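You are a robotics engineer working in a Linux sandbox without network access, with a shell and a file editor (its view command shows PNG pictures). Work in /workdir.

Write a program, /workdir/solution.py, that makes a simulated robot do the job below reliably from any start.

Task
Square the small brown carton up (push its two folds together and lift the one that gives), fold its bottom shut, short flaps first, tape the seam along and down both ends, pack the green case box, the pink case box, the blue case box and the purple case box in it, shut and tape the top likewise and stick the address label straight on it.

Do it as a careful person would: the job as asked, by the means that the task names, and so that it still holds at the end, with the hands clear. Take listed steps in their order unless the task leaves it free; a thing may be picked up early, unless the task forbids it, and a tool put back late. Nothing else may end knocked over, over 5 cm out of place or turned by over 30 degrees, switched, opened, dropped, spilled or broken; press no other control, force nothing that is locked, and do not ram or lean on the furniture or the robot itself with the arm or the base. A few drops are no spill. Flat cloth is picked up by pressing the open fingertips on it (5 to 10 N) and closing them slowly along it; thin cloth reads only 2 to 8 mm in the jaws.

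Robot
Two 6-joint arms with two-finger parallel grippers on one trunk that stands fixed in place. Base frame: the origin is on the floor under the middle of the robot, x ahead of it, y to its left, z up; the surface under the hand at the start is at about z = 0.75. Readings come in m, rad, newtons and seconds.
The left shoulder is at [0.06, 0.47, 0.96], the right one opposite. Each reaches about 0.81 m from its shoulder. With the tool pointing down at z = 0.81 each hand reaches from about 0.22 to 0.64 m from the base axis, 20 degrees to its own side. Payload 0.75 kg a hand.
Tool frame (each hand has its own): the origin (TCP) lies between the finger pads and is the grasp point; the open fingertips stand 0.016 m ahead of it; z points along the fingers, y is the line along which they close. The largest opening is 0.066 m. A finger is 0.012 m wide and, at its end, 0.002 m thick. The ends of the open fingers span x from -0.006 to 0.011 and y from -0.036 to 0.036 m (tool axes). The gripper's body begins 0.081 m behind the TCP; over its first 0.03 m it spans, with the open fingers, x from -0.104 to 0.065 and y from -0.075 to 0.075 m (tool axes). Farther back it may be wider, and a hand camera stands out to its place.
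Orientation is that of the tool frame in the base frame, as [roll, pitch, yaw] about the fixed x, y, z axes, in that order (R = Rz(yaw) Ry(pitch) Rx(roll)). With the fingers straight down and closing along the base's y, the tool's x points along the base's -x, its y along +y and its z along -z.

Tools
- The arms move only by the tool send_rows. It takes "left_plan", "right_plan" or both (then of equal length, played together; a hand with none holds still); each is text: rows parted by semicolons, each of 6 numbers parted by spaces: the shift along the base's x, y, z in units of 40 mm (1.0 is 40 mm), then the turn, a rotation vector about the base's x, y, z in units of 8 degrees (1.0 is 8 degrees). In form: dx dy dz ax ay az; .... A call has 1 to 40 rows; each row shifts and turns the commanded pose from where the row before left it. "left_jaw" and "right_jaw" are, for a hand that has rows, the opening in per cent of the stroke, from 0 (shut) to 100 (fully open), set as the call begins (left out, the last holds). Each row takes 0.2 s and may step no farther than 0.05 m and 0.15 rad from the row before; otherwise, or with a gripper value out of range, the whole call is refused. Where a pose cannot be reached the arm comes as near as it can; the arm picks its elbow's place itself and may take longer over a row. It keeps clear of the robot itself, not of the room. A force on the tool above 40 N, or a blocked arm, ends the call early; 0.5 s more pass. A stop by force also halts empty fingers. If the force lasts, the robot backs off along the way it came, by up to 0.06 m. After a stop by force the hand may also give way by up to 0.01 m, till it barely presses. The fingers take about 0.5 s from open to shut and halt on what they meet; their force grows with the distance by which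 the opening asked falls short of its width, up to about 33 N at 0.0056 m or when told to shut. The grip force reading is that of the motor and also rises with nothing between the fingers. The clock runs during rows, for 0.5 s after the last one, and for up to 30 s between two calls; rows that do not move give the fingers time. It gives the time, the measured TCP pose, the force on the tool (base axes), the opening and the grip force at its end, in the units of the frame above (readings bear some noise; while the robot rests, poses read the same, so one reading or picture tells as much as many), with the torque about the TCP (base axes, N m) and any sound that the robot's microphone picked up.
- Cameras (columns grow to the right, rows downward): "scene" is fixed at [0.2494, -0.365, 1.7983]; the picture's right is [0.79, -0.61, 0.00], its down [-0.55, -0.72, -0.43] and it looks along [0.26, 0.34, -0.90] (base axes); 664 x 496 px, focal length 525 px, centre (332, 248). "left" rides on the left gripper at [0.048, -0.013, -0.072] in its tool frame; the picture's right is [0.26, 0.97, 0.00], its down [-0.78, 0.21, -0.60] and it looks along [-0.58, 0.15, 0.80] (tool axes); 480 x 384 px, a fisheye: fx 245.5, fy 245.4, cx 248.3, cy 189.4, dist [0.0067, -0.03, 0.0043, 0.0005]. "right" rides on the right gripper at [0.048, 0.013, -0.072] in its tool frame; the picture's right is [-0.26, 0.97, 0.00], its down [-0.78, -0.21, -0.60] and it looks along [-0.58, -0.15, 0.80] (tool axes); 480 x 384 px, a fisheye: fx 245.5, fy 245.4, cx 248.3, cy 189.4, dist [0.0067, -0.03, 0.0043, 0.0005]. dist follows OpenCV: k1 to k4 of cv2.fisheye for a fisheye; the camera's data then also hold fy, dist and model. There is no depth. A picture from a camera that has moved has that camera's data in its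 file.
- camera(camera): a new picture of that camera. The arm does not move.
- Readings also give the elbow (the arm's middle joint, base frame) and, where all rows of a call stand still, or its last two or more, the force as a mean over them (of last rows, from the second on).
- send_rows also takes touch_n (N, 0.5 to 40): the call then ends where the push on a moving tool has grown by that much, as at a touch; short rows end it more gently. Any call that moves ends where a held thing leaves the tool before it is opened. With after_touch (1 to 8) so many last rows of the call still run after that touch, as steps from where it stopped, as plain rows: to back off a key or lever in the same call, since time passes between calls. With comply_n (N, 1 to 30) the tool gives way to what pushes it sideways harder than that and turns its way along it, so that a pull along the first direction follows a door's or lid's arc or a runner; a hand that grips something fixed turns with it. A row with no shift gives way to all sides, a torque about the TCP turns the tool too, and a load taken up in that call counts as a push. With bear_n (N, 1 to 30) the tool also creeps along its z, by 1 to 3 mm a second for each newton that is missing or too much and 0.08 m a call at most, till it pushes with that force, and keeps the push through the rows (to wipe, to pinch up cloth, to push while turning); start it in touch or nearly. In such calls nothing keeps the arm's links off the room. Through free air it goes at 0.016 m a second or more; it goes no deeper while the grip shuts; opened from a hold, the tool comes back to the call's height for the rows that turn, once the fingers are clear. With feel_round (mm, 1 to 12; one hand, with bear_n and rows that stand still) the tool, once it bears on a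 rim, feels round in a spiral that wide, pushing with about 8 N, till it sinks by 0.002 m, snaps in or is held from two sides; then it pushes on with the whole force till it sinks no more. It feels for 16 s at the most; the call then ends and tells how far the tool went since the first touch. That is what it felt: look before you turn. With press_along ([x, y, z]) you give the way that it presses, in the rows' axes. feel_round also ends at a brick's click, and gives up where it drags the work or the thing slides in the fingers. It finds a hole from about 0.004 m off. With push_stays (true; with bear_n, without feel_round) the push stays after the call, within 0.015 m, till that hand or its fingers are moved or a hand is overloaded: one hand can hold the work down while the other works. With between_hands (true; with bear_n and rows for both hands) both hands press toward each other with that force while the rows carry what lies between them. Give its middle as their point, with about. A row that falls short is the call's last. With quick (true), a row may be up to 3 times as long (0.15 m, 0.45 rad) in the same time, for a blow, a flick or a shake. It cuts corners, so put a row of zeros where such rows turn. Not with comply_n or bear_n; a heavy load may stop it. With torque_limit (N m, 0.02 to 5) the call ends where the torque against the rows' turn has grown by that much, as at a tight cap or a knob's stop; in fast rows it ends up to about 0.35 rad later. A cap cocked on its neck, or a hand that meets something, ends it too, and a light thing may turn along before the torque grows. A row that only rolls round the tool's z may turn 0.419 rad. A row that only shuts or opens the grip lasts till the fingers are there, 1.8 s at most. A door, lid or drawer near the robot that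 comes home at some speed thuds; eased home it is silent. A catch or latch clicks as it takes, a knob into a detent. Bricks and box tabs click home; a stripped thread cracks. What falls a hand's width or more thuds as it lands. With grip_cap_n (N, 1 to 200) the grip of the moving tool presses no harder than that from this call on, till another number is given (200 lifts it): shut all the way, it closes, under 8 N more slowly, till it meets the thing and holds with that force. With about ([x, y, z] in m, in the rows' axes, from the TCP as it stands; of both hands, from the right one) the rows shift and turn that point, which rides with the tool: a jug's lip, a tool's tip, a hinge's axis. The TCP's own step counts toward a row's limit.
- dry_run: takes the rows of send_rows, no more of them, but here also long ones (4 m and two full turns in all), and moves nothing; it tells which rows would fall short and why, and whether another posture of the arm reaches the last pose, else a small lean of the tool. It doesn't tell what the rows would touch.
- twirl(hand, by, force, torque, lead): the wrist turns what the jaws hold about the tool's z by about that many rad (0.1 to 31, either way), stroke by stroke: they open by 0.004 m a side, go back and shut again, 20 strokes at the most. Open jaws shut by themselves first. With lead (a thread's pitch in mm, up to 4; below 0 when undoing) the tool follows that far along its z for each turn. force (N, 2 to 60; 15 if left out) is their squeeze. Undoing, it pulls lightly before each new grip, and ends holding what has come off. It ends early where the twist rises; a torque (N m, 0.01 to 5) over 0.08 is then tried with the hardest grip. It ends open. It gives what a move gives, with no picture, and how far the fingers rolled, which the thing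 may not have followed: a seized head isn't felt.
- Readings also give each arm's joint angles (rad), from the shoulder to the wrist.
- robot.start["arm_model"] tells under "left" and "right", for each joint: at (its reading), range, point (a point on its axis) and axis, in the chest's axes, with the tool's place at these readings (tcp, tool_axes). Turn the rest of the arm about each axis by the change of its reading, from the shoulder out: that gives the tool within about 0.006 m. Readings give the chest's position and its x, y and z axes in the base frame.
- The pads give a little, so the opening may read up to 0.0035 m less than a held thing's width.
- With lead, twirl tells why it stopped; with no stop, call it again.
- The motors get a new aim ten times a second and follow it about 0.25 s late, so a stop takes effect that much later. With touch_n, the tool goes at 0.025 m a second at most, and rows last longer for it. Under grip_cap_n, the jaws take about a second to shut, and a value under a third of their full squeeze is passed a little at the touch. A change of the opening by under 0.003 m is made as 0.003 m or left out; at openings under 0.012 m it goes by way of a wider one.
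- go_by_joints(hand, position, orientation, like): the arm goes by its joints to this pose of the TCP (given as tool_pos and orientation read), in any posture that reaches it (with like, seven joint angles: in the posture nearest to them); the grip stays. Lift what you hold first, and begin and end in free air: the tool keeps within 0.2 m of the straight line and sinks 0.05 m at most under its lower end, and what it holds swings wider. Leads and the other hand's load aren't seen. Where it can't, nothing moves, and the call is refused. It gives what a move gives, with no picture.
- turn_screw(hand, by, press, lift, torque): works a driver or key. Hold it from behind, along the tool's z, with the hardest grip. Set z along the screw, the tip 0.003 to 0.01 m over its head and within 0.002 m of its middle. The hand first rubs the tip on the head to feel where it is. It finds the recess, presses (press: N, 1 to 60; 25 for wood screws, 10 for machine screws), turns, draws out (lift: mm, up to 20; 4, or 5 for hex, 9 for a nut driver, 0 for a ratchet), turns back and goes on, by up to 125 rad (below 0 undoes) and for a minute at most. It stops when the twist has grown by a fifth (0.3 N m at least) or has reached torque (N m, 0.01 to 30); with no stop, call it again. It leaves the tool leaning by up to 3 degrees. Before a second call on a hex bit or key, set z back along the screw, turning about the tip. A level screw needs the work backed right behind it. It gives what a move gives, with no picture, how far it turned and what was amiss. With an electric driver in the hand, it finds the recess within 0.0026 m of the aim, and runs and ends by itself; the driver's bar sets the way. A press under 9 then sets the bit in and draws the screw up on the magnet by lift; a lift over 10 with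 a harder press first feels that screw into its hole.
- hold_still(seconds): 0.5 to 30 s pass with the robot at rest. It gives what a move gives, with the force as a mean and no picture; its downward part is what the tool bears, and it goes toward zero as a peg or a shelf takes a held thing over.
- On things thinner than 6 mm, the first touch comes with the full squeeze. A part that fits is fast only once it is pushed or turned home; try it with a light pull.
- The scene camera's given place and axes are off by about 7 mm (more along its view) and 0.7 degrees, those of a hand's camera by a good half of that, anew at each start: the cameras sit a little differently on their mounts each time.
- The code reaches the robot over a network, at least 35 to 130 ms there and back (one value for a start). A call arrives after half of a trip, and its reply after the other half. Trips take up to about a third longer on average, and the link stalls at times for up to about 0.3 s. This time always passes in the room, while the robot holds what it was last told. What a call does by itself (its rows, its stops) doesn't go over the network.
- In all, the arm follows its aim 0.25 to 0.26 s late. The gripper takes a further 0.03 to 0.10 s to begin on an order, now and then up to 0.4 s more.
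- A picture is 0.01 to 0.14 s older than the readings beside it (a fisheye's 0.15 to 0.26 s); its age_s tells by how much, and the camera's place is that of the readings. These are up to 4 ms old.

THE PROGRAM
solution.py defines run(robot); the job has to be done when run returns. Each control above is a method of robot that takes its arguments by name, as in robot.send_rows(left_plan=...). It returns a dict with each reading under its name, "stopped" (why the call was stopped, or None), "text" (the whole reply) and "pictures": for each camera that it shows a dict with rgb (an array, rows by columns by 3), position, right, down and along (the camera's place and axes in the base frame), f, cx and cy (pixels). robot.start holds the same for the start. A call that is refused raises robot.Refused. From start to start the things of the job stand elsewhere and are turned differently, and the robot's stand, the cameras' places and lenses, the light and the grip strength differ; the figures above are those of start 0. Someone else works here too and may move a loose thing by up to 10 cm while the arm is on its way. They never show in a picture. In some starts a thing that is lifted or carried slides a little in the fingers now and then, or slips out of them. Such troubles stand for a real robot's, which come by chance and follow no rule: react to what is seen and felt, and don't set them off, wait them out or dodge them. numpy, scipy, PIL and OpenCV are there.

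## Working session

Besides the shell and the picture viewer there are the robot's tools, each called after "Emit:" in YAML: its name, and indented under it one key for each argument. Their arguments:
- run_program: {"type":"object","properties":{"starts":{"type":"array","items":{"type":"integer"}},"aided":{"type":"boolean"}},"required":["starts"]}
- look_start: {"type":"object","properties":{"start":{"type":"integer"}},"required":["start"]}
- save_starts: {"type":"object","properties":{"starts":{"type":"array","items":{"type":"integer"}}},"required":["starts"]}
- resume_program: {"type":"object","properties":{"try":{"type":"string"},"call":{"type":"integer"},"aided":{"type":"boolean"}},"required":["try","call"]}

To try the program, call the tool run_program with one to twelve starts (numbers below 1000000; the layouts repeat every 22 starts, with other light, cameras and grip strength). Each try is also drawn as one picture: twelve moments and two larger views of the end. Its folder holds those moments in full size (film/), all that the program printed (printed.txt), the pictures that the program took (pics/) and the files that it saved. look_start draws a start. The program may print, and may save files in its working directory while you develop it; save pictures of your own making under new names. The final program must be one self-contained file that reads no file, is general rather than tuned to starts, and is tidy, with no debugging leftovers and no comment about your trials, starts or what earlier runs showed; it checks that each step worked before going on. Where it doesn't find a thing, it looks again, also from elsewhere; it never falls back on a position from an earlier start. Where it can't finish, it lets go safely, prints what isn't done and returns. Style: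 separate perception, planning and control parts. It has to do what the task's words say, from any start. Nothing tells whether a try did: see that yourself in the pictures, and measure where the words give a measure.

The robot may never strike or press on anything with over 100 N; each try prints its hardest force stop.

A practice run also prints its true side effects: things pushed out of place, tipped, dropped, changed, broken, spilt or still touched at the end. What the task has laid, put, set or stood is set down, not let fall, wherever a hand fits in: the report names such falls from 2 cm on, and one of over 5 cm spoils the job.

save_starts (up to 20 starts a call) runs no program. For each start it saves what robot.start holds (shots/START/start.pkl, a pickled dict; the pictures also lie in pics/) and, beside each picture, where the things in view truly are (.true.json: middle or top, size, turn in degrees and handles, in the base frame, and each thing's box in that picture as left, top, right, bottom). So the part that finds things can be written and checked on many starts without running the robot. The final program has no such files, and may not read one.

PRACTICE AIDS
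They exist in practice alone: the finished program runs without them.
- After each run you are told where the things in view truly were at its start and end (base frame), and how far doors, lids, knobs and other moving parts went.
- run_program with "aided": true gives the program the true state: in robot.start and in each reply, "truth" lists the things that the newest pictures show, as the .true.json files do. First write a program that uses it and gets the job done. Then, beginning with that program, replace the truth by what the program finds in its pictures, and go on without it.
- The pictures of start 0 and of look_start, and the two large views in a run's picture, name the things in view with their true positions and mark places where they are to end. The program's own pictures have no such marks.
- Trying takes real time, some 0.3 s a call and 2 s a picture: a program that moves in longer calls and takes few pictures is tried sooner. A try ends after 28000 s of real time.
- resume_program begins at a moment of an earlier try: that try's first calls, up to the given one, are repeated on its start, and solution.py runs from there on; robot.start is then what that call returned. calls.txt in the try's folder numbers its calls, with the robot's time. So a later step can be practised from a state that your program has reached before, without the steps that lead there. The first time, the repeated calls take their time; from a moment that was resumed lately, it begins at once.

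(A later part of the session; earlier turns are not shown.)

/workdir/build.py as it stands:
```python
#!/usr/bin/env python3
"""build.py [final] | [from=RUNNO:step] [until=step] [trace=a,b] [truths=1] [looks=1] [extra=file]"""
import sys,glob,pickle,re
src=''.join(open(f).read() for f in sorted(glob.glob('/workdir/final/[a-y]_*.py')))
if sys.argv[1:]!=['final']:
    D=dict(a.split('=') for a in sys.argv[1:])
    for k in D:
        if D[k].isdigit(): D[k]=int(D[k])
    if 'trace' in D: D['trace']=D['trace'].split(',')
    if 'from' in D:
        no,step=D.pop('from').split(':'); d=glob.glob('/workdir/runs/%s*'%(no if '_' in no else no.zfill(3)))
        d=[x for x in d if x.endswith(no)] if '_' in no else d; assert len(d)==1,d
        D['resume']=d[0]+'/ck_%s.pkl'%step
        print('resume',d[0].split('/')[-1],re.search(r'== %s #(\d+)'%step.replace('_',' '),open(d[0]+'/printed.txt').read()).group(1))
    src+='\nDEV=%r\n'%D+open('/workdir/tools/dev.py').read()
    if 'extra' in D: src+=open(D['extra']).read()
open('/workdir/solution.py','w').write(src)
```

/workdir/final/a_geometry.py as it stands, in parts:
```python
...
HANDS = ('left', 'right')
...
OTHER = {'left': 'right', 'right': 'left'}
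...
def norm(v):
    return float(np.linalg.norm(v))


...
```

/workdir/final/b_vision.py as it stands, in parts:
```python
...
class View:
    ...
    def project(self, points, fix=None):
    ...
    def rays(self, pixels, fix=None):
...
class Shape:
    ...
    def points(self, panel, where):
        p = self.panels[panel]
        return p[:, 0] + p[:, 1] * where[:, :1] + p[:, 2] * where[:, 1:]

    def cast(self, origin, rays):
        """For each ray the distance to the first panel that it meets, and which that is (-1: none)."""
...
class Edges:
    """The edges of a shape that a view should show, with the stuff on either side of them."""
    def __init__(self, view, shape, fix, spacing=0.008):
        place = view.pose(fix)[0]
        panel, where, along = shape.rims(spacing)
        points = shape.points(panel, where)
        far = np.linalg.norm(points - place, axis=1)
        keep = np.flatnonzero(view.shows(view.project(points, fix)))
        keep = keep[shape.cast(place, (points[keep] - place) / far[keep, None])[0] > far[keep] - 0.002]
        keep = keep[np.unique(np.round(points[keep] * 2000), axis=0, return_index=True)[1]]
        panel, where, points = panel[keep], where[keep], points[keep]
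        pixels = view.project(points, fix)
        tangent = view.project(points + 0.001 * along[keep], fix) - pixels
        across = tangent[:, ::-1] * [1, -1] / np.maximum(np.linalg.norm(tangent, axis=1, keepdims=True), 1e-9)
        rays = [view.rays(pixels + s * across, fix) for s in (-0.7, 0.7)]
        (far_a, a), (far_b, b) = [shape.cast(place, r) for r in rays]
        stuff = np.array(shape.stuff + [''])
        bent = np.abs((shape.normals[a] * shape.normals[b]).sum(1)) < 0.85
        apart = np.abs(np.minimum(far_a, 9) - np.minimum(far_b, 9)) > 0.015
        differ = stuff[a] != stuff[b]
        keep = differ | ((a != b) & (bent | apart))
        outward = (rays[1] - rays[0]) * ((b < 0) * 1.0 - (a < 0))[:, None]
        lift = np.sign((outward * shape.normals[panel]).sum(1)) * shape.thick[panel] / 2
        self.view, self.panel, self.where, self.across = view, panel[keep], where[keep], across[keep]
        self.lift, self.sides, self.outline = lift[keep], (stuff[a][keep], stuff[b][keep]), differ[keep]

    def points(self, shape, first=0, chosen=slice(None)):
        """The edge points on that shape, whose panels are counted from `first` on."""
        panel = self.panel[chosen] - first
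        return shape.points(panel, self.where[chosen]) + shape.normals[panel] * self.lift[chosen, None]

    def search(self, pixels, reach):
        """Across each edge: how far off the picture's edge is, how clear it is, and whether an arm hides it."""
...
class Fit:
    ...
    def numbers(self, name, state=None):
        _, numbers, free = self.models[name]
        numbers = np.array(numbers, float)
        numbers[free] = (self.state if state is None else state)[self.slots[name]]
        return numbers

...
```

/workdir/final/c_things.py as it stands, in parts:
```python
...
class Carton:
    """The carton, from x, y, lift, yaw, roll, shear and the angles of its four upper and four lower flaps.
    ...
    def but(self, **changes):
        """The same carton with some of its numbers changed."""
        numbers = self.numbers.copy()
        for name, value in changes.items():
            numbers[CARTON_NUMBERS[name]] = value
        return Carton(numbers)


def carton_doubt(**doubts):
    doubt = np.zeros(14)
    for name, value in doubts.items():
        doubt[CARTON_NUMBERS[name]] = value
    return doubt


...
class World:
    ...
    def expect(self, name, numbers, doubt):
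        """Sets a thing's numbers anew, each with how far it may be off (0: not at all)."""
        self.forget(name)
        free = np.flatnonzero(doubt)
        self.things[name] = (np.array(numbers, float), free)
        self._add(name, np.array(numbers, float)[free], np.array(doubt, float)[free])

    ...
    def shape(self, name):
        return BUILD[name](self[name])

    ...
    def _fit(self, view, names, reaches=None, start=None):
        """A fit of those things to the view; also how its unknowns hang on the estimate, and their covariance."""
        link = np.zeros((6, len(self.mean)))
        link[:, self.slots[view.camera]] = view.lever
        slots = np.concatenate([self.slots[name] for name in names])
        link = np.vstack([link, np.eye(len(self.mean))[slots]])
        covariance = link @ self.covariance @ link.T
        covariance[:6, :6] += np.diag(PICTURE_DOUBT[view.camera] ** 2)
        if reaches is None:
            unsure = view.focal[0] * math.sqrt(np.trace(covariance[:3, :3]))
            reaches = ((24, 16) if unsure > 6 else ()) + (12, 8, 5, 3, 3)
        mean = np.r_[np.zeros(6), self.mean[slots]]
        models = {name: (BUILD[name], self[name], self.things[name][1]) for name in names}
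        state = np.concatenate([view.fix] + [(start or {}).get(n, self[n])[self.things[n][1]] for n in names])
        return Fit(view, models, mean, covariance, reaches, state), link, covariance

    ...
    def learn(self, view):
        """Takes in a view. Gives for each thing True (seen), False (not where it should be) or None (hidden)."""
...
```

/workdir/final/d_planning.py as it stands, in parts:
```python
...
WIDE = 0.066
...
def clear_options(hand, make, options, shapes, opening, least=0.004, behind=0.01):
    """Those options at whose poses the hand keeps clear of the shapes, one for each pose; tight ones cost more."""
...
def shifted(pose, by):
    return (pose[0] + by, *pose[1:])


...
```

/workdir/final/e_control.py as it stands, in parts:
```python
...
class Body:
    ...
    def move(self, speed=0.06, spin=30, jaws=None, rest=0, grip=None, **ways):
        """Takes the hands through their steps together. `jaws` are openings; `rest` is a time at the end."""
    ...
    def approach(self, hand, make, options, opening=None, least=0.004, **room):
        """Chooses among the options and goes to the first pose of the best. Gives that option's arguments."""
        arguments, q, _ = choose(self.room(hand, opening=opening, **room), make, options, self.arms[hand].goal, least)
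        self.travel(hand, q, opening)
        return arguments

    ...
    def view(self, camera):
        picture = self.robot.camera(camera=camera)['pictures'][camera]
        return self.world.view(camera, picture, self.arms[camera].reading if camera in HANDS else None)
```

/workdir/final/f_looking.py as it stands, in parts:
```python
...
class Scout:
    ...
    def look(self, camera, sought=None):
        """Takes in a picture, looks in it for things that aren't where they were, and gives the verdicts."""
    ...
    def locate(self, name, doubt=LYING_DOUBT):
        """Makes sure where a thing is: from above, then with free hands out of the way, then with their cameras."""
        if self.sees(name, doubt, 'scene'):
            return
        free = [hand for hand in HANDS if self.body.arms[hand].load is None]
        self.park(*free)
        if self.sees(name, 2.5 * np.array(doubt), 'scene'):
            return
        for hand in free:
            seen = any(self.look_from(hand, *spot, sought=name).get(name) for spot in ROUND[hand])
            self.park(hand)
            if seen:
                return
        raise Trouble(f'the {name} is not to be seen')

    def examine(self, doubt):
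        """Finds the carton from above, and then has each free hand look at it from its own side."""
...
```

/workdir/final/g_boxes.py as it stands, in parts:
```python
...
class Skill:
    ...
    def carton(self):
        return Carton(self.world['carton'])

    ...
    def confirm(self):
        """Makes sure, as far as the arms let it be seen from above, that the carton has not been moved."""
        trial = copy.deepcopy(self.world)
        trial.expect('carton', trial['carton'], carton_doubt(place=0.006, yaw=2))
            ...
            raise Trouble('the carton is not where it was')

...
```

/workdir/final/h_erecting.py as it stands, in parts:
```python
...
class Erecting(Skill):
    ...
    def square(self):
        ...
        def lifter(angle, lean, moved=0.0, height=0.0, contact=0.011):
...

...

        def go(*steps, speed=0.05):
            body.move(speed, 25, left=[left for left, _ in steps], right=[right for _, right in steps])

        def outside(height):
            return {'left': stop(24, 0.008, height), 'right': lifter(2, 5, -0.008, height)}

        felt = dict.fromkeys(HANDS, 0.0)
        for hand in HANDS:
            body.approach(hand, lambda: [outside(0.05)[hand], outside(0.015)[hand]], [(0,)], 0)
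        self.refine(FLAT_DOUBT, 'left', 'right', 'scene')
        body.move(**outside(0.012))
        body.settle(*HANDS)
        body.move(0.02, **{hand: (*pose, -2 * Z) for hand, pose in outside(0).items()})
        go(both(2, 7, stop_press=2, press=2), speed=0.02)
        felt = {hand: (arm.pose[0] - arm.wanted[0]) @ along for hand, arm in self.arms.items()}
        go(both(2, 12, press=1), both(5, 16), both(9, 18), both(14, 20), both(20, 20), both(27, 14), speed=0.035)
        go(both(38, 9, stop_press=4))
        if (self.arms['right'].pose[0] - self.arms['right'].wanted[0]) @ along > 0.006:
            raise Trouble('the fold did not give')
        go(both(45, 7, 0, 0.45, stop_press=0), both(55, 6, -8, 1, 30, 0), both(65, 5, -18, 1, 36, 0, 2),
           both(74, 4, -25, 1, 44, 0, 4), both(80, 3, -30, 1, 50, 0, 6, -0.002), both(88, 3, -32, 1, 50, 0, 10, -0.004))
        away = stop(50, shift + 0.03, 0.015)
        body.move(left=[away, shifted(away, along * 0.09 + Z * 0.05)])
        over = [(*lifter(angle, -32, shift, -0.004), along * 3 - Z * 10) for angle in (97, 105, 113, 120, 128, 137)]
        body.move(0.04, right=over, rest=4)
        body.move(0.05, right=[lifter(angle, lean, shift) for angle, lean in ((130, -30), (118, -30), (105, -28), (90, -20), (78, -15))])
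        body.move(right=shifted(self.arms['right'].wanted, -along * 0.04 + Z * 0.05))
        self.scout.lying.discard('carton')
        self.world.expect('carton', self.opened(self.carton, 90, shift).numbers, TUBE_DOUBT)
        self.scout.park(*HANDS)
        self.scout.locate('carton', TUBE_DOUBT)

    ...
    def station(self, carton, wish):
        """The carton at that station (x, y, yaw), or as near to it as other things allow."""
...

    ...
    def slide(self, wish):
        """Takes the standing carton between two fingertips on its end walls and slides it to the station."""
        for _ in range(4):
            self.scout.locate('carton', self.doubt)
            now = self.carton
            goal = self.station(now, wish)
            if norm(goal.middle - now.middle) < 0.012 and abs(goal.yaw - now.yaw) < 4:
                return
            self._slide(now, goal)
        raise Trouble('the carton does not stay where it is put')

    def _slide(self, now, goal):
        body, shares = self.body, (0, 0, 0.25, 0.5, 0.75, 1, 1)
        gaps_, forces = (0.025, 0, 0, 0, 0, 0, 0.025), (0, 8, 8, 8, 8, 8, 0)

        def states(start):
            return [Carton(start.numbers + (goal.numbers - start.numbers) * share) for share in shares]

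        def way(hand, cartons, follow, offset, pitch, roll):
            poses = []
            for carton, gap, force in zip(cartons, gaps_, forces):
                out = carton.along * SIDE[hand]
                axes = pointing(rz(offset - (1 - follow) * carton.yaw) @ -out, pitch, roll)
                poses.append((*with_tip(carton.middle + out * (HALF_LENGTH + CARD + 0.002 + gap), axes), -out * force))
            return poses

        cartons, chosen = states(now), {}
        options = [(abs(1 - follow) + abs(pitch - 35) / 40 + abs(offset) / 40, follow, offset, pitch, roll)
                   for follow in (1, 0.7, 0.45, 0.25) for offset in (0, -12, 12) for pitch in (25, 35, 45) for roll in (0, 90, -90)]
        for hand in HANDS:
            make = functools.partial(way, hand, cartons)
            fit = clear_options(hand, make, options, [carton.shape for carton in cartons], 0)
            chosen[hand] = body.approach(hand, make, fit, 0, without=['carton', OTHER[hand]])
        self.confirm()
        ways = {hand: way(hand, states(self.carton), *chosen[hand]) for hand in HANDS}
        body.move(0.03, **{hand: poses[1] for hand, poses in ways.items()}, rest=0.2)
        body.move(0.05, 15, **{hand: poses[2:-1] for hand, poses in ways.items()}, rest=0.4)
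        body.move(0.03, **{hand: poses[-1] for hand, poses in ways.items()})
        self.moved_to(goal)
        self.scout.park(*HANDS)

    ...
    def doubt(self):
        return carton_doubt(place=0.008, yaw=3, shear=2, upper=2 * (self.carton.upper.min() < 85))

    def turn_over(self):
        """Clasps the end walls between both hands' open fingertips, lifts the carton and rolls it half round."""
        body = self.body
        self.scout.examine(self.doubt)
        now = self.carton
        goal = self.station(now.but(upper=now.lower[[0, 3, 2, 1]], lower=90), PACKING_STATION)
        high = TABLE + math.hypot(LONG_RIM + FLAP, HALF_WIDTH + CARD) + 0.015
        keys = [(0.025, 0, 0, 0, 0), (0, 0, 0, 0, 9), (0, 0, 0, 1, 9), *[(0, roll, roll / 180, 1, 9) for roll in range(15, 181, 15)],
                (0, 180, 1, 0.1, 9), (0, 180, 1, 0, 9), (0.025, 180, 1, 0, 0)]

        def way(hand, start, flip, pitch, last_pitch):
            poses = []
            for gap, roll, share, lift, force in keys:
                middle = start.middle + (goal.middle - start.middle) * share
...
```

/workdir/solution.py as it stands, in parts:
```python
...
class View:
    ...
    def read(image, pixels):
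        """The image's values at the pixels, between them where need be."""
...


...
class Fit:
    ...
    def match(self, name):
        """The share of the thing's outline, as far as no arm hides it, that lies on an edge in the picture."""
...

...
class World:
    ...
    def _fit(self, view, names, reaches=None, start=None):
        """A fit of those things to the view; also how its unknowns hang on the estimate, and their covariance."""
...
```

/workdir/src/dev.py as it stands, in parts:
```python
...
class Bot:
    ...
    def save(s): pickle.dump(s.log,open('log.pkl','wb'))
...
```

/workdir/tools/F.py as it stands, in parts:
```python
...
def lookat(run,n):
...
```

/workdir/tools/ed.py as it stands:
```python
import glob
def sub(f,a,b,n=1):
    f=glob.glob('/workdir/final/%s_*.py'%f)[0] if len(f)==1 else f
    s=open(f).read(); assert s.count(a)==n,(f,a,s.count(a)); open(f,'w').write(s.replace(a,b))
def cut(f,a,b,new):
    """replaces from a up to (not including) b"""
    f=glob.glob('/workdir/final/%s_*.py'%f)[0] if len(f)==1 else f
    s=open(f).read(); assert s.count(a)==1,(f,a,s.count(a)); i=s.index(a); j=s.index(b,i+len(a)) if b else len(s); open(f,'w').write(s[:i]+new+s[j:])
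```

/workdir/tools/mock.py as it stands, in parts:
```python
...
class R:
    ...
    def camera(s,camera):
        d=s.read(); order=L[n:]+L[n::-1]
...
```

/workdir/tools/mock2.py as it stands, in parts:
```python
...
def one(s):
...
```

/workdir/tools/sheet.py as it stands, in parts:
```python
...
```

```bash
cd /workdir; grep -n -A6 "over = \|for angle in (9" runs/058_start1/solution.py | cut -c1-200 | head -24; grep -n "th \[" runs/058_start1/printed.txt runs/057_start1/printed.txt | tail -12 | cut -c1-160; cat > /tmp/b.py <<'E'
exec(open('/workdir/tools/F.py').read())
for run in ('059','060','061'):
  for f in sorted(glob.glob('runs/%s*/look*.pkl'%run)):
    n=int(f[-7:-4])
    if n<160: continue
    w,v,rd=lookat(run,n); f=w._fit(v,['carton'],(4,3))[0]
    print(run,n,v.camera[0],'%d/%d=%.2f'%(f.agreed['carton'],f.shown['carton'],f.match('carton')),end=' | ')
E
python3 /tmp/b.py
```

```text
1398:                over = [(0, (x, y)) for x in (0.34, 0.38, 0.42) for y in (0.0, 0.04, 0.08)]
1399-                self.put(hand, self._places(hand, aside if hand == 'left' else over))
1400-                self.scout.look('scene')
1401-        raise Trouble('the boxes could not be cleared away')
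1402-
1403-
1404-# ======================================================================================
--
1510:        over = [(*lifter(angle, -32, shift, -0.012), along * 3 - Z * 7) for angle in (97, 105, 113, 120, 128, 135, 142)]
1511-        body.move(0.04, right=over, rest=3)
1512-        body.move(0.05, right=[lifter(angle, lean, shift) for angle, lean in ((130, -30), (118, -30), (105, -28), (90, -20), (78, -15))])
1513-        body.move(right=shifted(self.arms['right'].wanted, -along * 0.04 + Z * 0.05))
1514-        self.scout.lying.discard('carton')
1515-        self.world.expect('carton', self.opened(self.carton, 90, shift).numbers, TUBE_DOUBT)
1516-        self.scout.park(*HANDS)
runs/058_start1/printed.txt:35:         [ 427 -138  839] yaw -0.2 t [ 1. -0. -0.] th [88.5] bot 0 ? -0 0 top 0 ? -0 0
runs/058_start1/printed.txt:37:         [435 -64 814] yaw 0.3 t [ 1.  0. -0.] th [135.0] bot 0 ? -0 0 top 0 ? -0 0
runs/058_start1/printed.txt:39:         [ 429 -137  839] yaw -0.6 t [ 1.   -0.01  0.  ] th [88.5] bot 0 ? -0 0 top 0 ? -0 0
runs/058_start1/printed.txt:41:         [ 429 -137  839] yaw -0.4 t [ 1.   -0.01  0.  ] th [88.5] bot 0 ? -0 0 top 0 ? ? 0
runs/058_start1/printed.txt:43:    tru front [0.429, -0.135, 0.752] yaw 0.0 tilt 0 th [88.5] bot ? ? -0 ? top ? ? ? ?
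runs/058_start1/printed.txt:46:         [ 429 -138  839] yaw -0.7 t [ 1.   -0.01  0.  ] th [88.5] bot 0 0 -0 0 top ? ? -0 0
runs/058_start1/printed.txt:49:         [ 429 -137  839] yaw -0.7 t [ 1.   -0.01  0.  ] th [89.2] bot 0 0 -0 -4 top ? ? -0 0
runs/058_start1/printed.txt:51:         [406   1 890] yaw 0.2 t [ 0.05 -0.   -1.  ] th [89.1] bot 0 0 -0 11 top ? ? -0 0
runs/058_start1/printed.txt:53:         [406   2 891] yaw 0.1 t [ 0.06 -0.   -1.  ] th [89.1] bot 0 0 -0 1 top ? ? -0 0
runs/058_start1/printed.txt:55:         [422  -4 886] yaw 0.0 t [ 0. -0. -1.] th [85.1] bot 0 0 -0 1 top ? ? -0 1
runs/057_start1/printed.txt:7:    tru th [] bot ? ? ? ? top ? ? ? ?
runs/057_start1/printed.txt:34:    tru th [] bot ? ? ? ? top ? ? ? ?
059 165 s 99/166=0.60 | 059 169 r 91/137=0.66 | 059 170 s 155/179=0.87 | 059 181 s 309/448=0.69 | 059 183 s 304/452=0.67 | 059 185 s 307/452=0.68 | 059 188 l 40/49=0.82 | 059 189 r 47/61=0.77 | 059 190 s 297/454=0.65 | 059 199 s 237/463=0.51 | 059 203 l 134/188=0.71 | 059 204 r 61/71=0.86 | 059 205 s 223/416=0.54 | 059 217 s 173/256=0.68 | 059 218 l 66/229=0.29 | 059 227 s 52/223=0.23 | 060 203 l 127/183=0.69 | 060 204 r 61/70=0.87 | 060 205 s 226/409=0.55 | 060 222 s 208/300=0.69 | 060 226 l 4/38=0.11 | 060 227 r 14/37=0.38 | 060 228 s 152/231=0.66 | 060 238 s 229/290=0.79 | 060 240 s 228/290=0.79 | 060 243 s 228/288=0.79 | 060 249 s 22/225=0.10 | 060 250 s 191/213=0.90 | 060 253 s 192/214=0.90 | 060 259 s 41/228=0.18 | 060 260 s 192/213=0.90 | 060 263 s 194/212=0.92 | 060 269 s 38/228=0.17 | 060 270 s 197/216=0.91 | 060 273 s 199/215=0.93 | 061 168 r 106/143=0.74 | 061 169 s 158/180=0.88 | 061 179 s 210/366=0.57 | 061 181 s 223/374=0.60 | 061 183 s 233/380=0.61 | 061 186 l 146/229=0.64 | 061 189 r 127/215=0.59 | 061 203 s 53/231=0.23 | 061 204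 s 54/222=0.24 | 061 207 l 44/79=0.56 | 061 211 l 62/214=0.29 | 061 214 r 41/201=0.20 | 
```

```bash
cd /workdir; sed -n 28,44p runs/058_start1/printed.txt | cut -c1-170; grep -n "" runs/059_start1/calls.txt | sed -n 156,166p | cut -c1-150;  grep -n "" runs/058_start1/calls.txt | tail -45 | head -14 | cut -c1-100
```

```text
   #134 go:1487 |L tip 433 -20 754 e(-1 -3 1) F(1 0 2) g0.0 |R tip 428 -318 910 e(2 -1 2) F(-7 -10 9) g0.0
         [ 426 -161  838] yaw -0.5 t [ 1.   -0.01  0.  ] th [74.7] bot 0 ? -0 0 top 0 ? -0 0
   #136 go:1487 |L tip 433 -20 755 e(-1 -2 2) F(2 -1 2) g0.0 |R tip 429 -301 916 e(2 -1 6) F(-10 -11 14) g0.0
         [ 426 -152  841] yaw -0.3 t [ 1.   -0.01  0.  ] th [80.6] bot 0 ? -0 0 top 0 ? -0 0
   #138 go:1487 |L tip 434 -20 755 e(-1 -2 2) F(2 0 3) g0.0 |R tip 431 -275 919 e(2 2 10) F(-10 -10 22) g0.0
         [ 427 -139  843] yaw -0.3 t [ 1. -0. -0.] th [89.7] bot 0 ? -0 0 top 0 ? -0 0
   #140 square:1509 |L tip 438 102 814 e(0 0 -1) F(6 -6 -6) g0.0 |R tip 431 -273 919 e(3 4 11) F(-10 -8 22) g0.0
         [ 427 -138  839] yaw -0.2 t [ 1. -0. -0.] th [88.5] bot 0 ? -0 0 top 0 ? -0 0
   #142 square:1511 |L tip 438 103 815 e(0 1 0) F(4 -3 -5) g0.0 |R tip 440 -137 868 e(7 -1 25) F(-11 -19 25) g0.0
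         [435 -64 814] yaw 0.3 t [ 1.  0. -0.] th [135.0] bot 0 ? -0 0 top 0 ? -0 0
   #144 square:1512 |L tip 438 103 815 e(0 0 0) F(2 -3 -5) g0.0 |R tip 428 -303 914 e(1 1 1) F(8 7 0) g0.0
         [ 429 -137  839] yaw -0.6 t [ 1.   -0.01  0.  ] th [88.5] bot 0 ? -0 0 top 0 ? -0 0
   #146 square:1513 |L tip 438 103 817 e(0 0 2) F(3 -2 -4) g0.0 |R tip 425 -343 962 e(-1 1 -2) F(0 -1 -6) g0.0
         [ 429 -137  839] yaw -0.4 t [ 1.   -0.01  0.  ] th [88.5] bot 0 ? -0 0 top 0 ? ? 0
    est [ 431 -142  838] yaw -1.0 roll -90 sh -0.6 up [1 0 1 0]
    tru front [0.429, -0.135, 0.752] yaw 0.0 tilt 0 th [88.5] bot ? ? -0 ? top ? ? ? ?
== square #151 t212 cpu2
156:156 241.5 s send_rows
157:157 242.8 s send_rows
158:158 247.2 s send_rows
159:159 250.2 s send_rows
160:160 258.8 s send_rows
161:161 263.4 s send_rows
162:162 265.1 s send_rows
163:163 270.5 s send_rows
164:164 274.3 s send_rows
165:165 274.4 s camera
166:166 274.8 s camera
123:123 173.5 s camera
124:124 174.7 s send_rows
125:125 174.8 s camera
126:126 176.1 s send_rows
127:127 176.2 s camera
128:128 177.5 s send_rows
129:129 177.5 s camera
130:130 178.9 s send_rows
131:131 179.0 s camera
132:132 180.3 s send_rows
133:133 180.4 s camera
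134:134 181.6 s send_rows
135:135 181.8 s camera
136:136 182.8 s send_rows
```

```bash
cd /workdir; cat > /tmp/e.py <<'E'
from ed import *
cut('h',"        body.move(0.04, right=over, rest=4)","        self.scout.lying.discard('carton')",'''        body.move(0.04, right=over)
        body.move(right=[], rest=6)
        for angle, lean, height in ((130, -30, 0), (118, -30, 0), (105, -28, 0), (95, -20, 0.002), (84, -10, 0.01)):
            body.move(0.03, right=lifter(angle, lean, shift, height))
        body.move(right=shifted(self.arms['right'].wanted, -along * 0.04 + Z * 0.05))
''')
E
PYTHONPATH=tools python3 /tmp/e.py; ./build.py from=059:fetch until=square trace=square truths=right
```

```text
resume 059_start1 144
```

Emit:
resume_program:
  try: "059_start1"
  call: 144
  aided: true

```text
start 1: the program ran to its end; ended at 282 s after 42 calls; force stops 0; side effects: none; picture: runs/062_start1/film.png
truly, at the start (base frame, m): green case box middle [0.346, 0.102, 0.769], turned -41.0 degrees; small brown carton inside top [0.435, -0.085, 0.838], turned -90.0 degrees; pink case box middle [0.376, 0.24, 0.769], turned 170.0 degrees; blue case box middle [0.487, 0.139, 0.769], turned 90.0 degrees; purple case box middle [0.692, -0.273, 0.769], turned -83.0 degrees; address label middle [0.625, 0.16, 0.825], turned -90.0 degrees; small brown carton back bottom flap middle [0.386, -0.255, 0.762], turned to 0.0 degrees (shut 90.0, open 0.0); small brown carton front bottom flap middle [0.386, -0.085, 0.752], turned to 0.0 degrees (shut 90.0, open 0.0); small brown carton back wall middle [0.48, -0.255, 0.762], turned to 178.0 degrees (shut 90.0, open 0.0); small brown carton left bottom flap middle [0.39, -0.05, 0.759], turned to 0.0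 degrees (shut 90.0, open 0.0); small brown carton left wall middle [0.48, -0.05, 0.759], turned to 2.0 degrees (shut 90.0, open 0.0); small brown carton back top flap middle [0.574, -0.255, 0.762], turned to 0.0 degrees (shut 90.0, open 0.0); small brown carton front top flap middle [0.574, -0.085, 0.752], turned to 0.0 degrees (shut 90.0, open 0.0); small brown carton left top flap middle [0.57, -0.05, 0.759], turned to 0.0 degrees (shut 90.0, open 0.0); red tape gun middle [0.499, -0.503, 0.779], turned 5.0 degrees; label feeder middle [0.651, 0.16, 0.787], turned -90.0 degrees
truly, at the end (base frame, m): small brown carton middle [0.429, -0.144, 0.752], turned -91.0 degrees; green case box middle [0.414, 0.566, 0.769], turned 14.0 degrees; pink case box middle [0.412, 0.434, 0.769], turned 174.0 degrees; blue case box middle [0.534, 0.434, 0.769], turned 176.0 degrees; purple case box middle [0.536, 0.562, 0.769], turned -170.0 degrees; address label middle [0.625, 0.16, 0.825], turned -90.0 degrees; small brown carton right bottom flap middle [0.337, -0.261, 0.839], turned to -0.0 degrees (shut 90.0, open 0.0); small brown carton right wall middle [0.427, -0.263, 0.839], turned to 91.7 degrees (shut 90.0, open 0.0)
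truly, parts that move: small brown carton back bottom flap turns from 90 (shut) to 0 (open) degrees: 0 at the start, 0 to 0 on the way, 0 at the end; small brown carton front bottom flap turns from 90 (shut) to 0 (open) degrees: 0 at the start, 0 to 0 on the way, 0 at the end; small brown carton back wall turns from 90 (shut) to 0 (open) degrees: 178 at the start, 45 to 178 on the way, 88.3 at the end; small brown carton left bottom flap turns from 90 (shut) to 0 (open) degrees: 0 at the start, 0 to 0.4 on the way, 0.3 at the end; small brown carton left wall turns from 90 (shut) to 0 (open) degrees: 2 at the start, 2 to 135 on the way, 91.7 at the end; small brown carton back top flap turns from 90 (shut) to 0 (open) degrees: 0 at the start, 0 to 0 on the way, 0 at the end; small brown carton front top flap turns from 90 (shut) to 0 (open) degrees: 0 at the start, 0 to 0 on the way, 0 at the end; small brown carton left top flap turns from 90 (shut) to 0 (open) degrees: 0 at the start, 0 to 0 on the way, 0 at the end
p 429 43 751 e(-4 -1 1) F(-2 13 18) g0.0 |R tip 422 -354 824 e(0 3 3) F(-2 -13 -3) g0.0
         [ 427 -152  793] yaw -0.6 t [ 1.   -0.01 -0.  ] th [28.0] bot 0 -0 -0 0 top 0 ? -0 ?
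   #161 go:1630 |L tip 430 43 751 e(-3 -1 1) F(2 3 -4) g0.0 |R tip 422 -338 850 e(-1 2 2) F(-1 -6 -3) g0.0
         [ 427 -143  808] yaw -0.8 t [ 1.   -0.01  0.  ] th [38.6] bot 0 -0 -0 0 top 0 ? -0 ?
   #163 go:1630 |L tip 429 -22 755 e(-2 -1 2) F(-1 0 3) g0.0 |R tip 425 -284 920 e(-1 -2 3) F(-8 -9 16) g0.0
         [ 428 -145  843] yaw -0.7 t [ 1.   -0.01 -0.  ] th [87.9] bot 0 ? -0 0 top 0 ? -0 0
   #165 square:1651 |L tip 434 98 814 e(0 -1 -1) F(7 -5 -6) g0.0 |R tip 426 -282 921 e(-1 0 4) F(-7 -8 15) g0.0
         [ 428 -144  839] yaw -0.6 t [ 1.   -0.01  0.  ] th [86.5] bot 0 ? -0 0 top 0 ? -0 0
   #167 square:1653 |L tip 433 100 815 e(-1 1 0) F(4 -5 -5) g0.0 |R tip 430 -156 870 e(0 -4 7) F(-10 -18 19) g0.0
         [431 -82 814] yaw -1.0 t [ 1.   -0.02  0.  ] th [135.0] bot 0 0 -0 0 top 0 ? -0 ?
   #169 square:1654 |L tip 433 100 816 e(-1 1 1) F(3 -2 -5) g0.0 |R tip 431 -155 870 e(0 -3 7) F(-6 -13 19) g0.0
         [432 -81 814] yaw -1.0 t [ 1.   -0.02  0.  ] th [135.0] bot 0 0 -0 0 top 0 ? -0 ?
   #171 square:1656 |L tip 433 100 816 e(-2 1 1) F(3 -2 -5) g0.0 |R tip 430 -165 881 e(0 2 0) F(9 12 -1) g0.0
         [430 -89 819] yaw -1.3 t [ 1.   -0.02  0.  ] th [130.3] bot 0 ? -0 0 top 0 ? -0 0
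   #173 square:1656 |L tip 433 100 816 e(-2 1 1) F(3 -3 -5) g0.0 |R tip 429 -195 902 e(0 2 2) F(8 11 0) g0.0
         [ 430 -104  830] yaw -1.2 t [ 1.   -0.02 -0.  ] th [117.8] bot 0 ? -0 0 top 0 ? -0 0
   #175 square:1656 |L tip 433 100 817 e(-1 1 2) F(2 -2 -4) g0.0 |R tip 428 -232 916 e(0 0 2) F(8 10 1) g0.0
         [ 430 -122  837] yaw -1.3 t [ 1.   -0.02  0.  ] th [104.3] bot 0 ? -0 0 top 0 ? -0 0
   #177 square:1656 |L tip 433 100 817 e(-1 1 2) F(3 -2 -4) g0.0 |R tip 428 -261 920 e(1 -1 1) F(8 8 1) g0.0
         [ 429 -137  839] yaw -1.3 t [ 1.   -0.02 -0.  ] th [94.2] bot 0 ? -0 0 top 0 ? -0 0
   #179 square:1656 |L tip 434 100 817 e(-1 1 2) F(2 -2 -3) g0.0 |R tip 427 -291 924 e(0 1 -1) F(9 6 0) g0.0
         [ 429 -141  839] yaw -1.3 t [ 1.   -0.02 -0.  ] th [91.7] bot 0 ? -0 0 top 0 ? -0 0
   #181 square:1657 |L tip 433 100 817 e(-1 1 2) F(2 -2 -4) g0.0 |R tip 423 -332 972 e(-2 -1 -3) F(-2 0 -6) g0.0
    est [ 432 -142  838] yaw -1.7 roll -90 sh -0.2 up [1 0 1 0]
    tru front [0.429, -0.144, 0.752] yaw -1.0 tilt 0 th [91.7] bot ? ? -0 ? top ? ? ? ?
== square #186 t282 cpu2
```

```bash
cd /workdir; cat > /tmp/b.py <<'E'
exec(open('/workdir/tools/F.py').read())
ims=[]
for run,n in (('059',165),('059',199),('061',189),('061',207)):
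    w,v,rd=lookat(run,n); f=w._fit(v,['carton'],(4,3))[0]; sh=Carton(f.numbers('carton')).shape; e=Edges(v,sh,f.state[:6]); px=v.project(e.points(sh),f.state[:6]); off,clear,hid=e.search(px,3)
    c=px.mean(0); k=2.2 if v.camera=='scene' else 1.2; M=np.array([[k,0,240-k*c[0]],[0,k,192-k*c[1]]]); img=cv2.warpAffine(v.rgb,M,(480,384),flags=cv2.INTER_CUBIC)
    for p,o,cl,h,ol in zip(px,off,clear,hid,e.outline):
        if ol: cv2.circle(img,tuple(np.round((M@[*p,1])*8).astype(int)),8,(0,255,0) if abs(o)<1.6 and cl>.3 else (0,0,255) if h else (255,0,0),-1,cv2.LINE_AA,3)
    ims.append(img)
Image.fromarray(np.vstack([np.hstack(ims[:2]),np.hstack(ims[2:])])).save('view/a.png')
E
python3 /tmp/b.py
```

```text
(no output)
```

View /workdir/view/a.png

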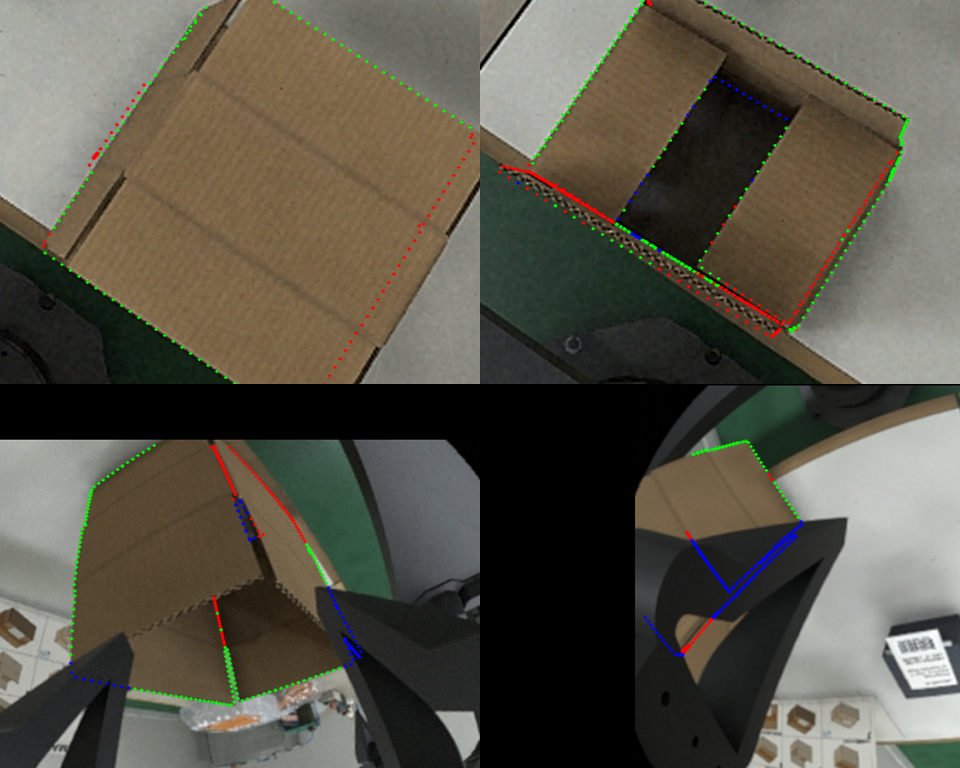

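```bash
cd /workdir; cat > /tmp/e.py <<'E'
from ed import *
sub('b',"        keep = differ | ((a != b) & (bent | apart))\n","""        broad = [stuff[shape.cast(place, view.rays(pixels + s * across, fix))[1]] == stuff[side] for s, side in ((-3, a), (3, b))]
        keep = (differ | ((a != b) & (bent | apart))) & broad[0] & broad[1]
""")
sub('c',"            unsure = view.focal[0] * math.sqrt(np.trace(covariance[:3, :3]))\n            reaches = ((24, 16) if unsure > 6 else ()) + (12, 8, 5, 3, 3)",
"            unsure = view.focal[0] * math.sqrt(np.trace(covariance[:3, :3])) > 6 or max(self.doubt(n)[4:].max() for n in names) > 3.5\n            reaches = ((24, 16) if unsure else ()) + (12, 8, 5, 3, 3)")
sub('f',"            if seen:\n","            if seen and self.look('scene').get(name) is not False:\n")
cut('h',"        body.move(0.04, right=over)\n","        body.move(right=shifted(self.arms['right'].wanted, -along * 0.04",'''        body.move(0.04, right=over, rest=7)
        back = ((130, -30, 0), (118, -30, 0), (105, -28, 0), (95, -20, 0.002), (84, -10, 0.01))
        body.move(0.025, right=[lifter(angle, lean, shift, height) for angle, lean, height in back])
''')
sub('h',"            goal = self.station(now, wish)\n            if norm(goal.middle - now.middle) < 0.012 and abs(goal.yaw - now.yaw) < 4:",
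"            goal = self.station(now.but(shear=0), wish)\n            if norm(goal.middle - now.middle) < 0.012 and abs(goal.yaw - now.yaw) < 4 and abs(now.shear) < 3:")
sub('h',"            self.scout.locate('carton', self.doubt)\n            now = self.carton\n            goal = self.station(now.but(shear","            self.scout.examine(self.doubt)\n            now = self.carton\n            goal = self.station(now.but(shear")
sub('h',"    def _slide(self, now, goal):\n",'''    def _slide(self, now, goal):
        """While no flaps keep the walls square, the jaws are open, and their four fingertips true the walls up."""
        loose = max(now.upper.max(), now.lower.max()) < 45
''')
cut('h',"        for hand in HANDS:\n            make = functools.partial(way, hand, cartons)","        self.confirm()",'''        if loose:
            options, opening = [(abs(pitch - 25) / 40, 1, -0.3 * now.shear, pitch, 0) for pitch in (15, 25, 35)], WIDE
        for hand in HANDS:
            make = functools.partial(way, hand, cartons)
            fit = clear_options(hand, make, options, [carton.shape for carton in cartons], opening, 0.002, 0.02)
            chosen[hand] = body.approach(hand, make, fit, opening, without=['carton', OTHER[hand]])
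''')
sub('h',"        cartons, chosen = states(now), {}\n","        cartons, chosen, opening = states(now), {}, 0\n")
sub('h',"shear=2, upper=2 * (","shear=4 if self.carton.upper.max() < 45 else 1.5, upper=2 * (")
E
PYTHONPATH=tools python3 /tmp/e.py; cat > /tmp/b.py <<'E'
exec(open('/workdir/tools/F.py').read())
for run,ns in (('059',(165,169,181,188,199,203,217,218)),('060',(222,238,249)),('061',(179,186,189,203))):
  for n in ns:
    w,v,rd=lookat(run,n); w.expect('carton',w['carton'],carton_doubt(place=.008,yaw=3,shear=5,upper=4)); r=w.learn(v)['carton']; f=w._fit(v,['carton'],(4,3))[0]
    print(run,n,v.camera[0],r,'%d/%d=%.2f'%(f.agreed['carton'],f.shown['carton'],f.match('carton')),w['carton'][:2].round(3),w['carton'][[3,5,6,7,8,9]].round())
E
python3 /tmp/b.py; python3 tools/mock2.py 1 b\ gun;  ./build.py from=061:stand until=b_gun trace=b\ middle,b\ long,b\ slide,b\ gun
```

```text
059 165 s True 148/168=0.88 [ 0.433 -0.161] [ -1. -12.  -0.   0.   0.   0.]
059 169 r True 74/110=0.67 [ 0.428 -0.147] [-1. -9. -2. -0.  0. -2.]
059 181 s True 278/376=0.74 [0.398 0.022] [ 2. -7.  1. -5.  0. -0.]
059 188 l True 42/54=0.78 [0.397 0.023] [ 1. -9. -2. -5. -1. -1.]
059 199 s True 202/288=0.70 [0.398 0.023] [ 3. -2. 81. -6. 78. -0.]
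059 203 l True 146/168=0.87 [0.397 0.025] [ 3. -5. 81. -2. 83. -2.]
059 217 s True 154/190=0.81 [0.387 0.022] [ -0.   1.  84.  46. 115. -10.]
059 218 l True 122/178=0.69 [0.398 0.023] [  1.  -1.  87.  37. 116.  -4.]
060 222 s True 173/216=0.80 [0.387 0.022] [ -0.   0.  85.  46.  87. -10.]
060 238 s True 219/242=0.90 [0.382 0.044] [-0.  1. 86. 53. 88. 52.]
060 249 s False 23/220=0.10 [ 0.435 -0.16 ] [55.  1. 86. 53. 88. 52.]
061 179 s True 185/252=0.73 [ 0.396 -0.101] [  1. -12.   1.  -6.   0.  -2.]
061 186 l True 145/181=0.80 [ 0.399 -0.103] [  1. -12.   0.  -1.  -2.  -3.]
061 189 r True 104/159=0.65 [ 0.388 -0.102] [  5. -16.   2.  -1.   1.  -6.]
061 203 s False 31/145=0.21 [ 0.396 -0.101] [ 1.  0. 82. -6. 82. -2.]
 1 (9s) t459 n184 _slide:1744 l q5 0.1; park:1237 l q5 0.1
resume 061_start1 180
```

Emit:
resume_program:
  try: "061_start1"
  call: 180
  aided: true

```text
start 1: the program ran to its end; ended at 420 s after 60 calls; force stops 0; side effects: none; picture: runs/063_start1/film.png
truly, at the start (base frame, m): green case box middle [0.346, 0.102, 0.769], turned -41.0 degrees; small brown carton inside top [0.435, -0.085, 0.838], turned -90.0 degrees; pink case box middle [0.376, 0.24, 0.769], turned 170.0 degrees; blue case box middle [0.487, 0.139, 0.769], turned 90.0 degrees; purple case box middle [0.692, -0.273, 0.769], turned -83.0 degrees; address label middle [0.625, 0.16, 0.825], turned -90.0 degrees; small brown carton back bottom flap middle [0.386, -0.255, 0.762], turned to 0.0 degrees (shut 90.0, open 0.0); small brown carton front bottom flap middle [0.386, -0.085, 0.752], turned to 0.0 degrees (shut 90.0, open 0.0); small brown carton back wall middle [0.48, -0.255, 0.762], turned to 178.0 degrees (shut 90.0, open 0.0);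 small brown carton left bottom flap middle [0.39, -0.05, 0.759], turned to 0.0 degrees (shut 90.0, open 0.0); small brown carton left wall middle [0.48, -0.05, 0.759], turned to 2.0 degrees (shut 90.0, open 0.0); small brown carton back top flap middle [0.574, -0.255, 0.762], turned to 0.0 degrees (shut 90.0, open 0.0); small brown carton front top flap middle [0.574, -0.085, 0.752], turned to 0.0 degrees (shut 90.0, open 0.0); small brown carton left top flap middle [0.57, -0.05, 0.759], turned to 0.0 degrees (shut 90.0, open 0.0); red tape gun middle [0.499, -0.503, 0.779], turned 5.0 degrees; label feeder middle [0.651, 0.16, 0.787], turned -90.0 degrees
truly, at the end (base frame, m): small brown carton middle [0.312, -0.121, 0.886], turned -58.0 degrees; green case box middle [0.414, 0.566, 0.769], turned 14.0 degrees; small brown carton inside top [0.385, -0.075, 0.931], turned -58.0 degrees; pink case box middle [0.412, 0.434, 0.769], turned 174.0 degrees; blue case box middle [0.534, 0.434, 0.769], turned 176.0 degrees; purple case box middle [0.536, 0.562, 0.769], turned -170.0 degrees; address label middle [0.625, 0.16, 0.825], turned -90.0 degrees; small brown carton right bottom flap middle [0.461, -0.203, 0.976], turned to -0.0 degrees (shut 90.0, open 0.0); small brown carton front bottom flap middle [0.312, -0.121, 0.98], turned to 0.0 degrees (shut 90.0, open 0.0)
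truly, parts that move: small brown carton back bottom flap turns from 90 (shut) to 0 (open) degrees: 0 at the start, -7 to 1.5 on the way, -0.8 at the end; small brown carton front bottom flap turns from 90 (shut) to 0 (open) degrees: 0 at the start, 0 to 0 on the way, 0 at the end; small brown carton back wall turns from 90 (shut) to 0 (open) degrees: 178 at the start, 101.6 to 178 on the way, 108.9 at the end; small brown carton left bottom flap turns from 90 (shut) to 0 (open) degrees: 0 at the start, 0 to 0.3 on the way, 0.3 at the end; small brown carton left wall turns from 90 (shut) to 0 (open) degrees: 2 at the start, 2 to 78.4 on the way, 71.1 at the end; small brown carton back top flap turns from 90 (shut) to 0 (open) degrees: 0 at the start, 0 to 0.9 on the way, 0.8 at the end; small brown carton front top flap turns from 90 (shut) to 0 (open) degrees: 0 at the start, 0 to 1.4 on the way, 1 at the end; small brown carton left top flap turns from 90 (shut) to 0 (open) degrees: 0 at the start, 0 to 0 on the way, 0 at the end
   #191 _slide:1747 |L tip 387 18 887 e(-7 -6 1) F(-6 7 2) g65.9 |R tip 398 -222 885 e(-1 5 -1) F(-6 -3 3) g65.9
   #192 _slide:1748 |L tip 393 18 888 e(-7 -7 2) F(-8 6 3) g65.9 |R tip 399 -221 886 e(-1 5 0) F(6 -2 -5) g65.9
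   #193 _slide:1749 |L tip 398 49 888 e(-2 -1 3) F(7 -6 -5) g65.9 |R tip 401 -249 886 e(1 1 0) F(8 1 -4) g65.9
   #196 look scene car!
   #197 look scene car!
   #212 _slide:1747 |L tip 354 12 890 e(-4 -3 4) F(-5 8 2) g65.9 |R tip 436 -215 888 e(-3 7 2) F(9 0 -5) g65.9
   #213 _slide:1748 |L tip 391 19 888 e(-9 -7 3) F(-9 5 2) g65.9 |R tip 399 -220 887 e(-1 6 1) F(8 1 -4) g65.9
   #214 _slide:1749 |L tip 397 50 885 e(-3 -1 -1) F(7 -6 -5) g65.9 |R tip 402 -250 886 e(2 0 1) F(8 2 -5) g65.9
   #217 look scene car!
   #218 look scene car!
   #223 look scene car!
   #226 look right car!
   #229 look right pur! car! fee!
   #232 look right car! pin! blu! gre! pur!
   #235 look right gun! car! pin! gre!
   #238 look right car!
FAILED b middle #239 Trouble('the carton is not to be seen') locate:1285 < examine:1289 < slide:1711 < <lambda>:2073 < do:2095
   #239 
    est [ 376 -117  886] yaw 18.0 roll 0 sh -6.2 up [  0  -6   2 -11]
    tru front [0.312, -0.121, 0.886] yaw 32.0 tilt 90 
   box err gr 9 -2 -0 | pi 8 -3 -0 | bl 7 -3 -1 | pu 9 -3 -0
```

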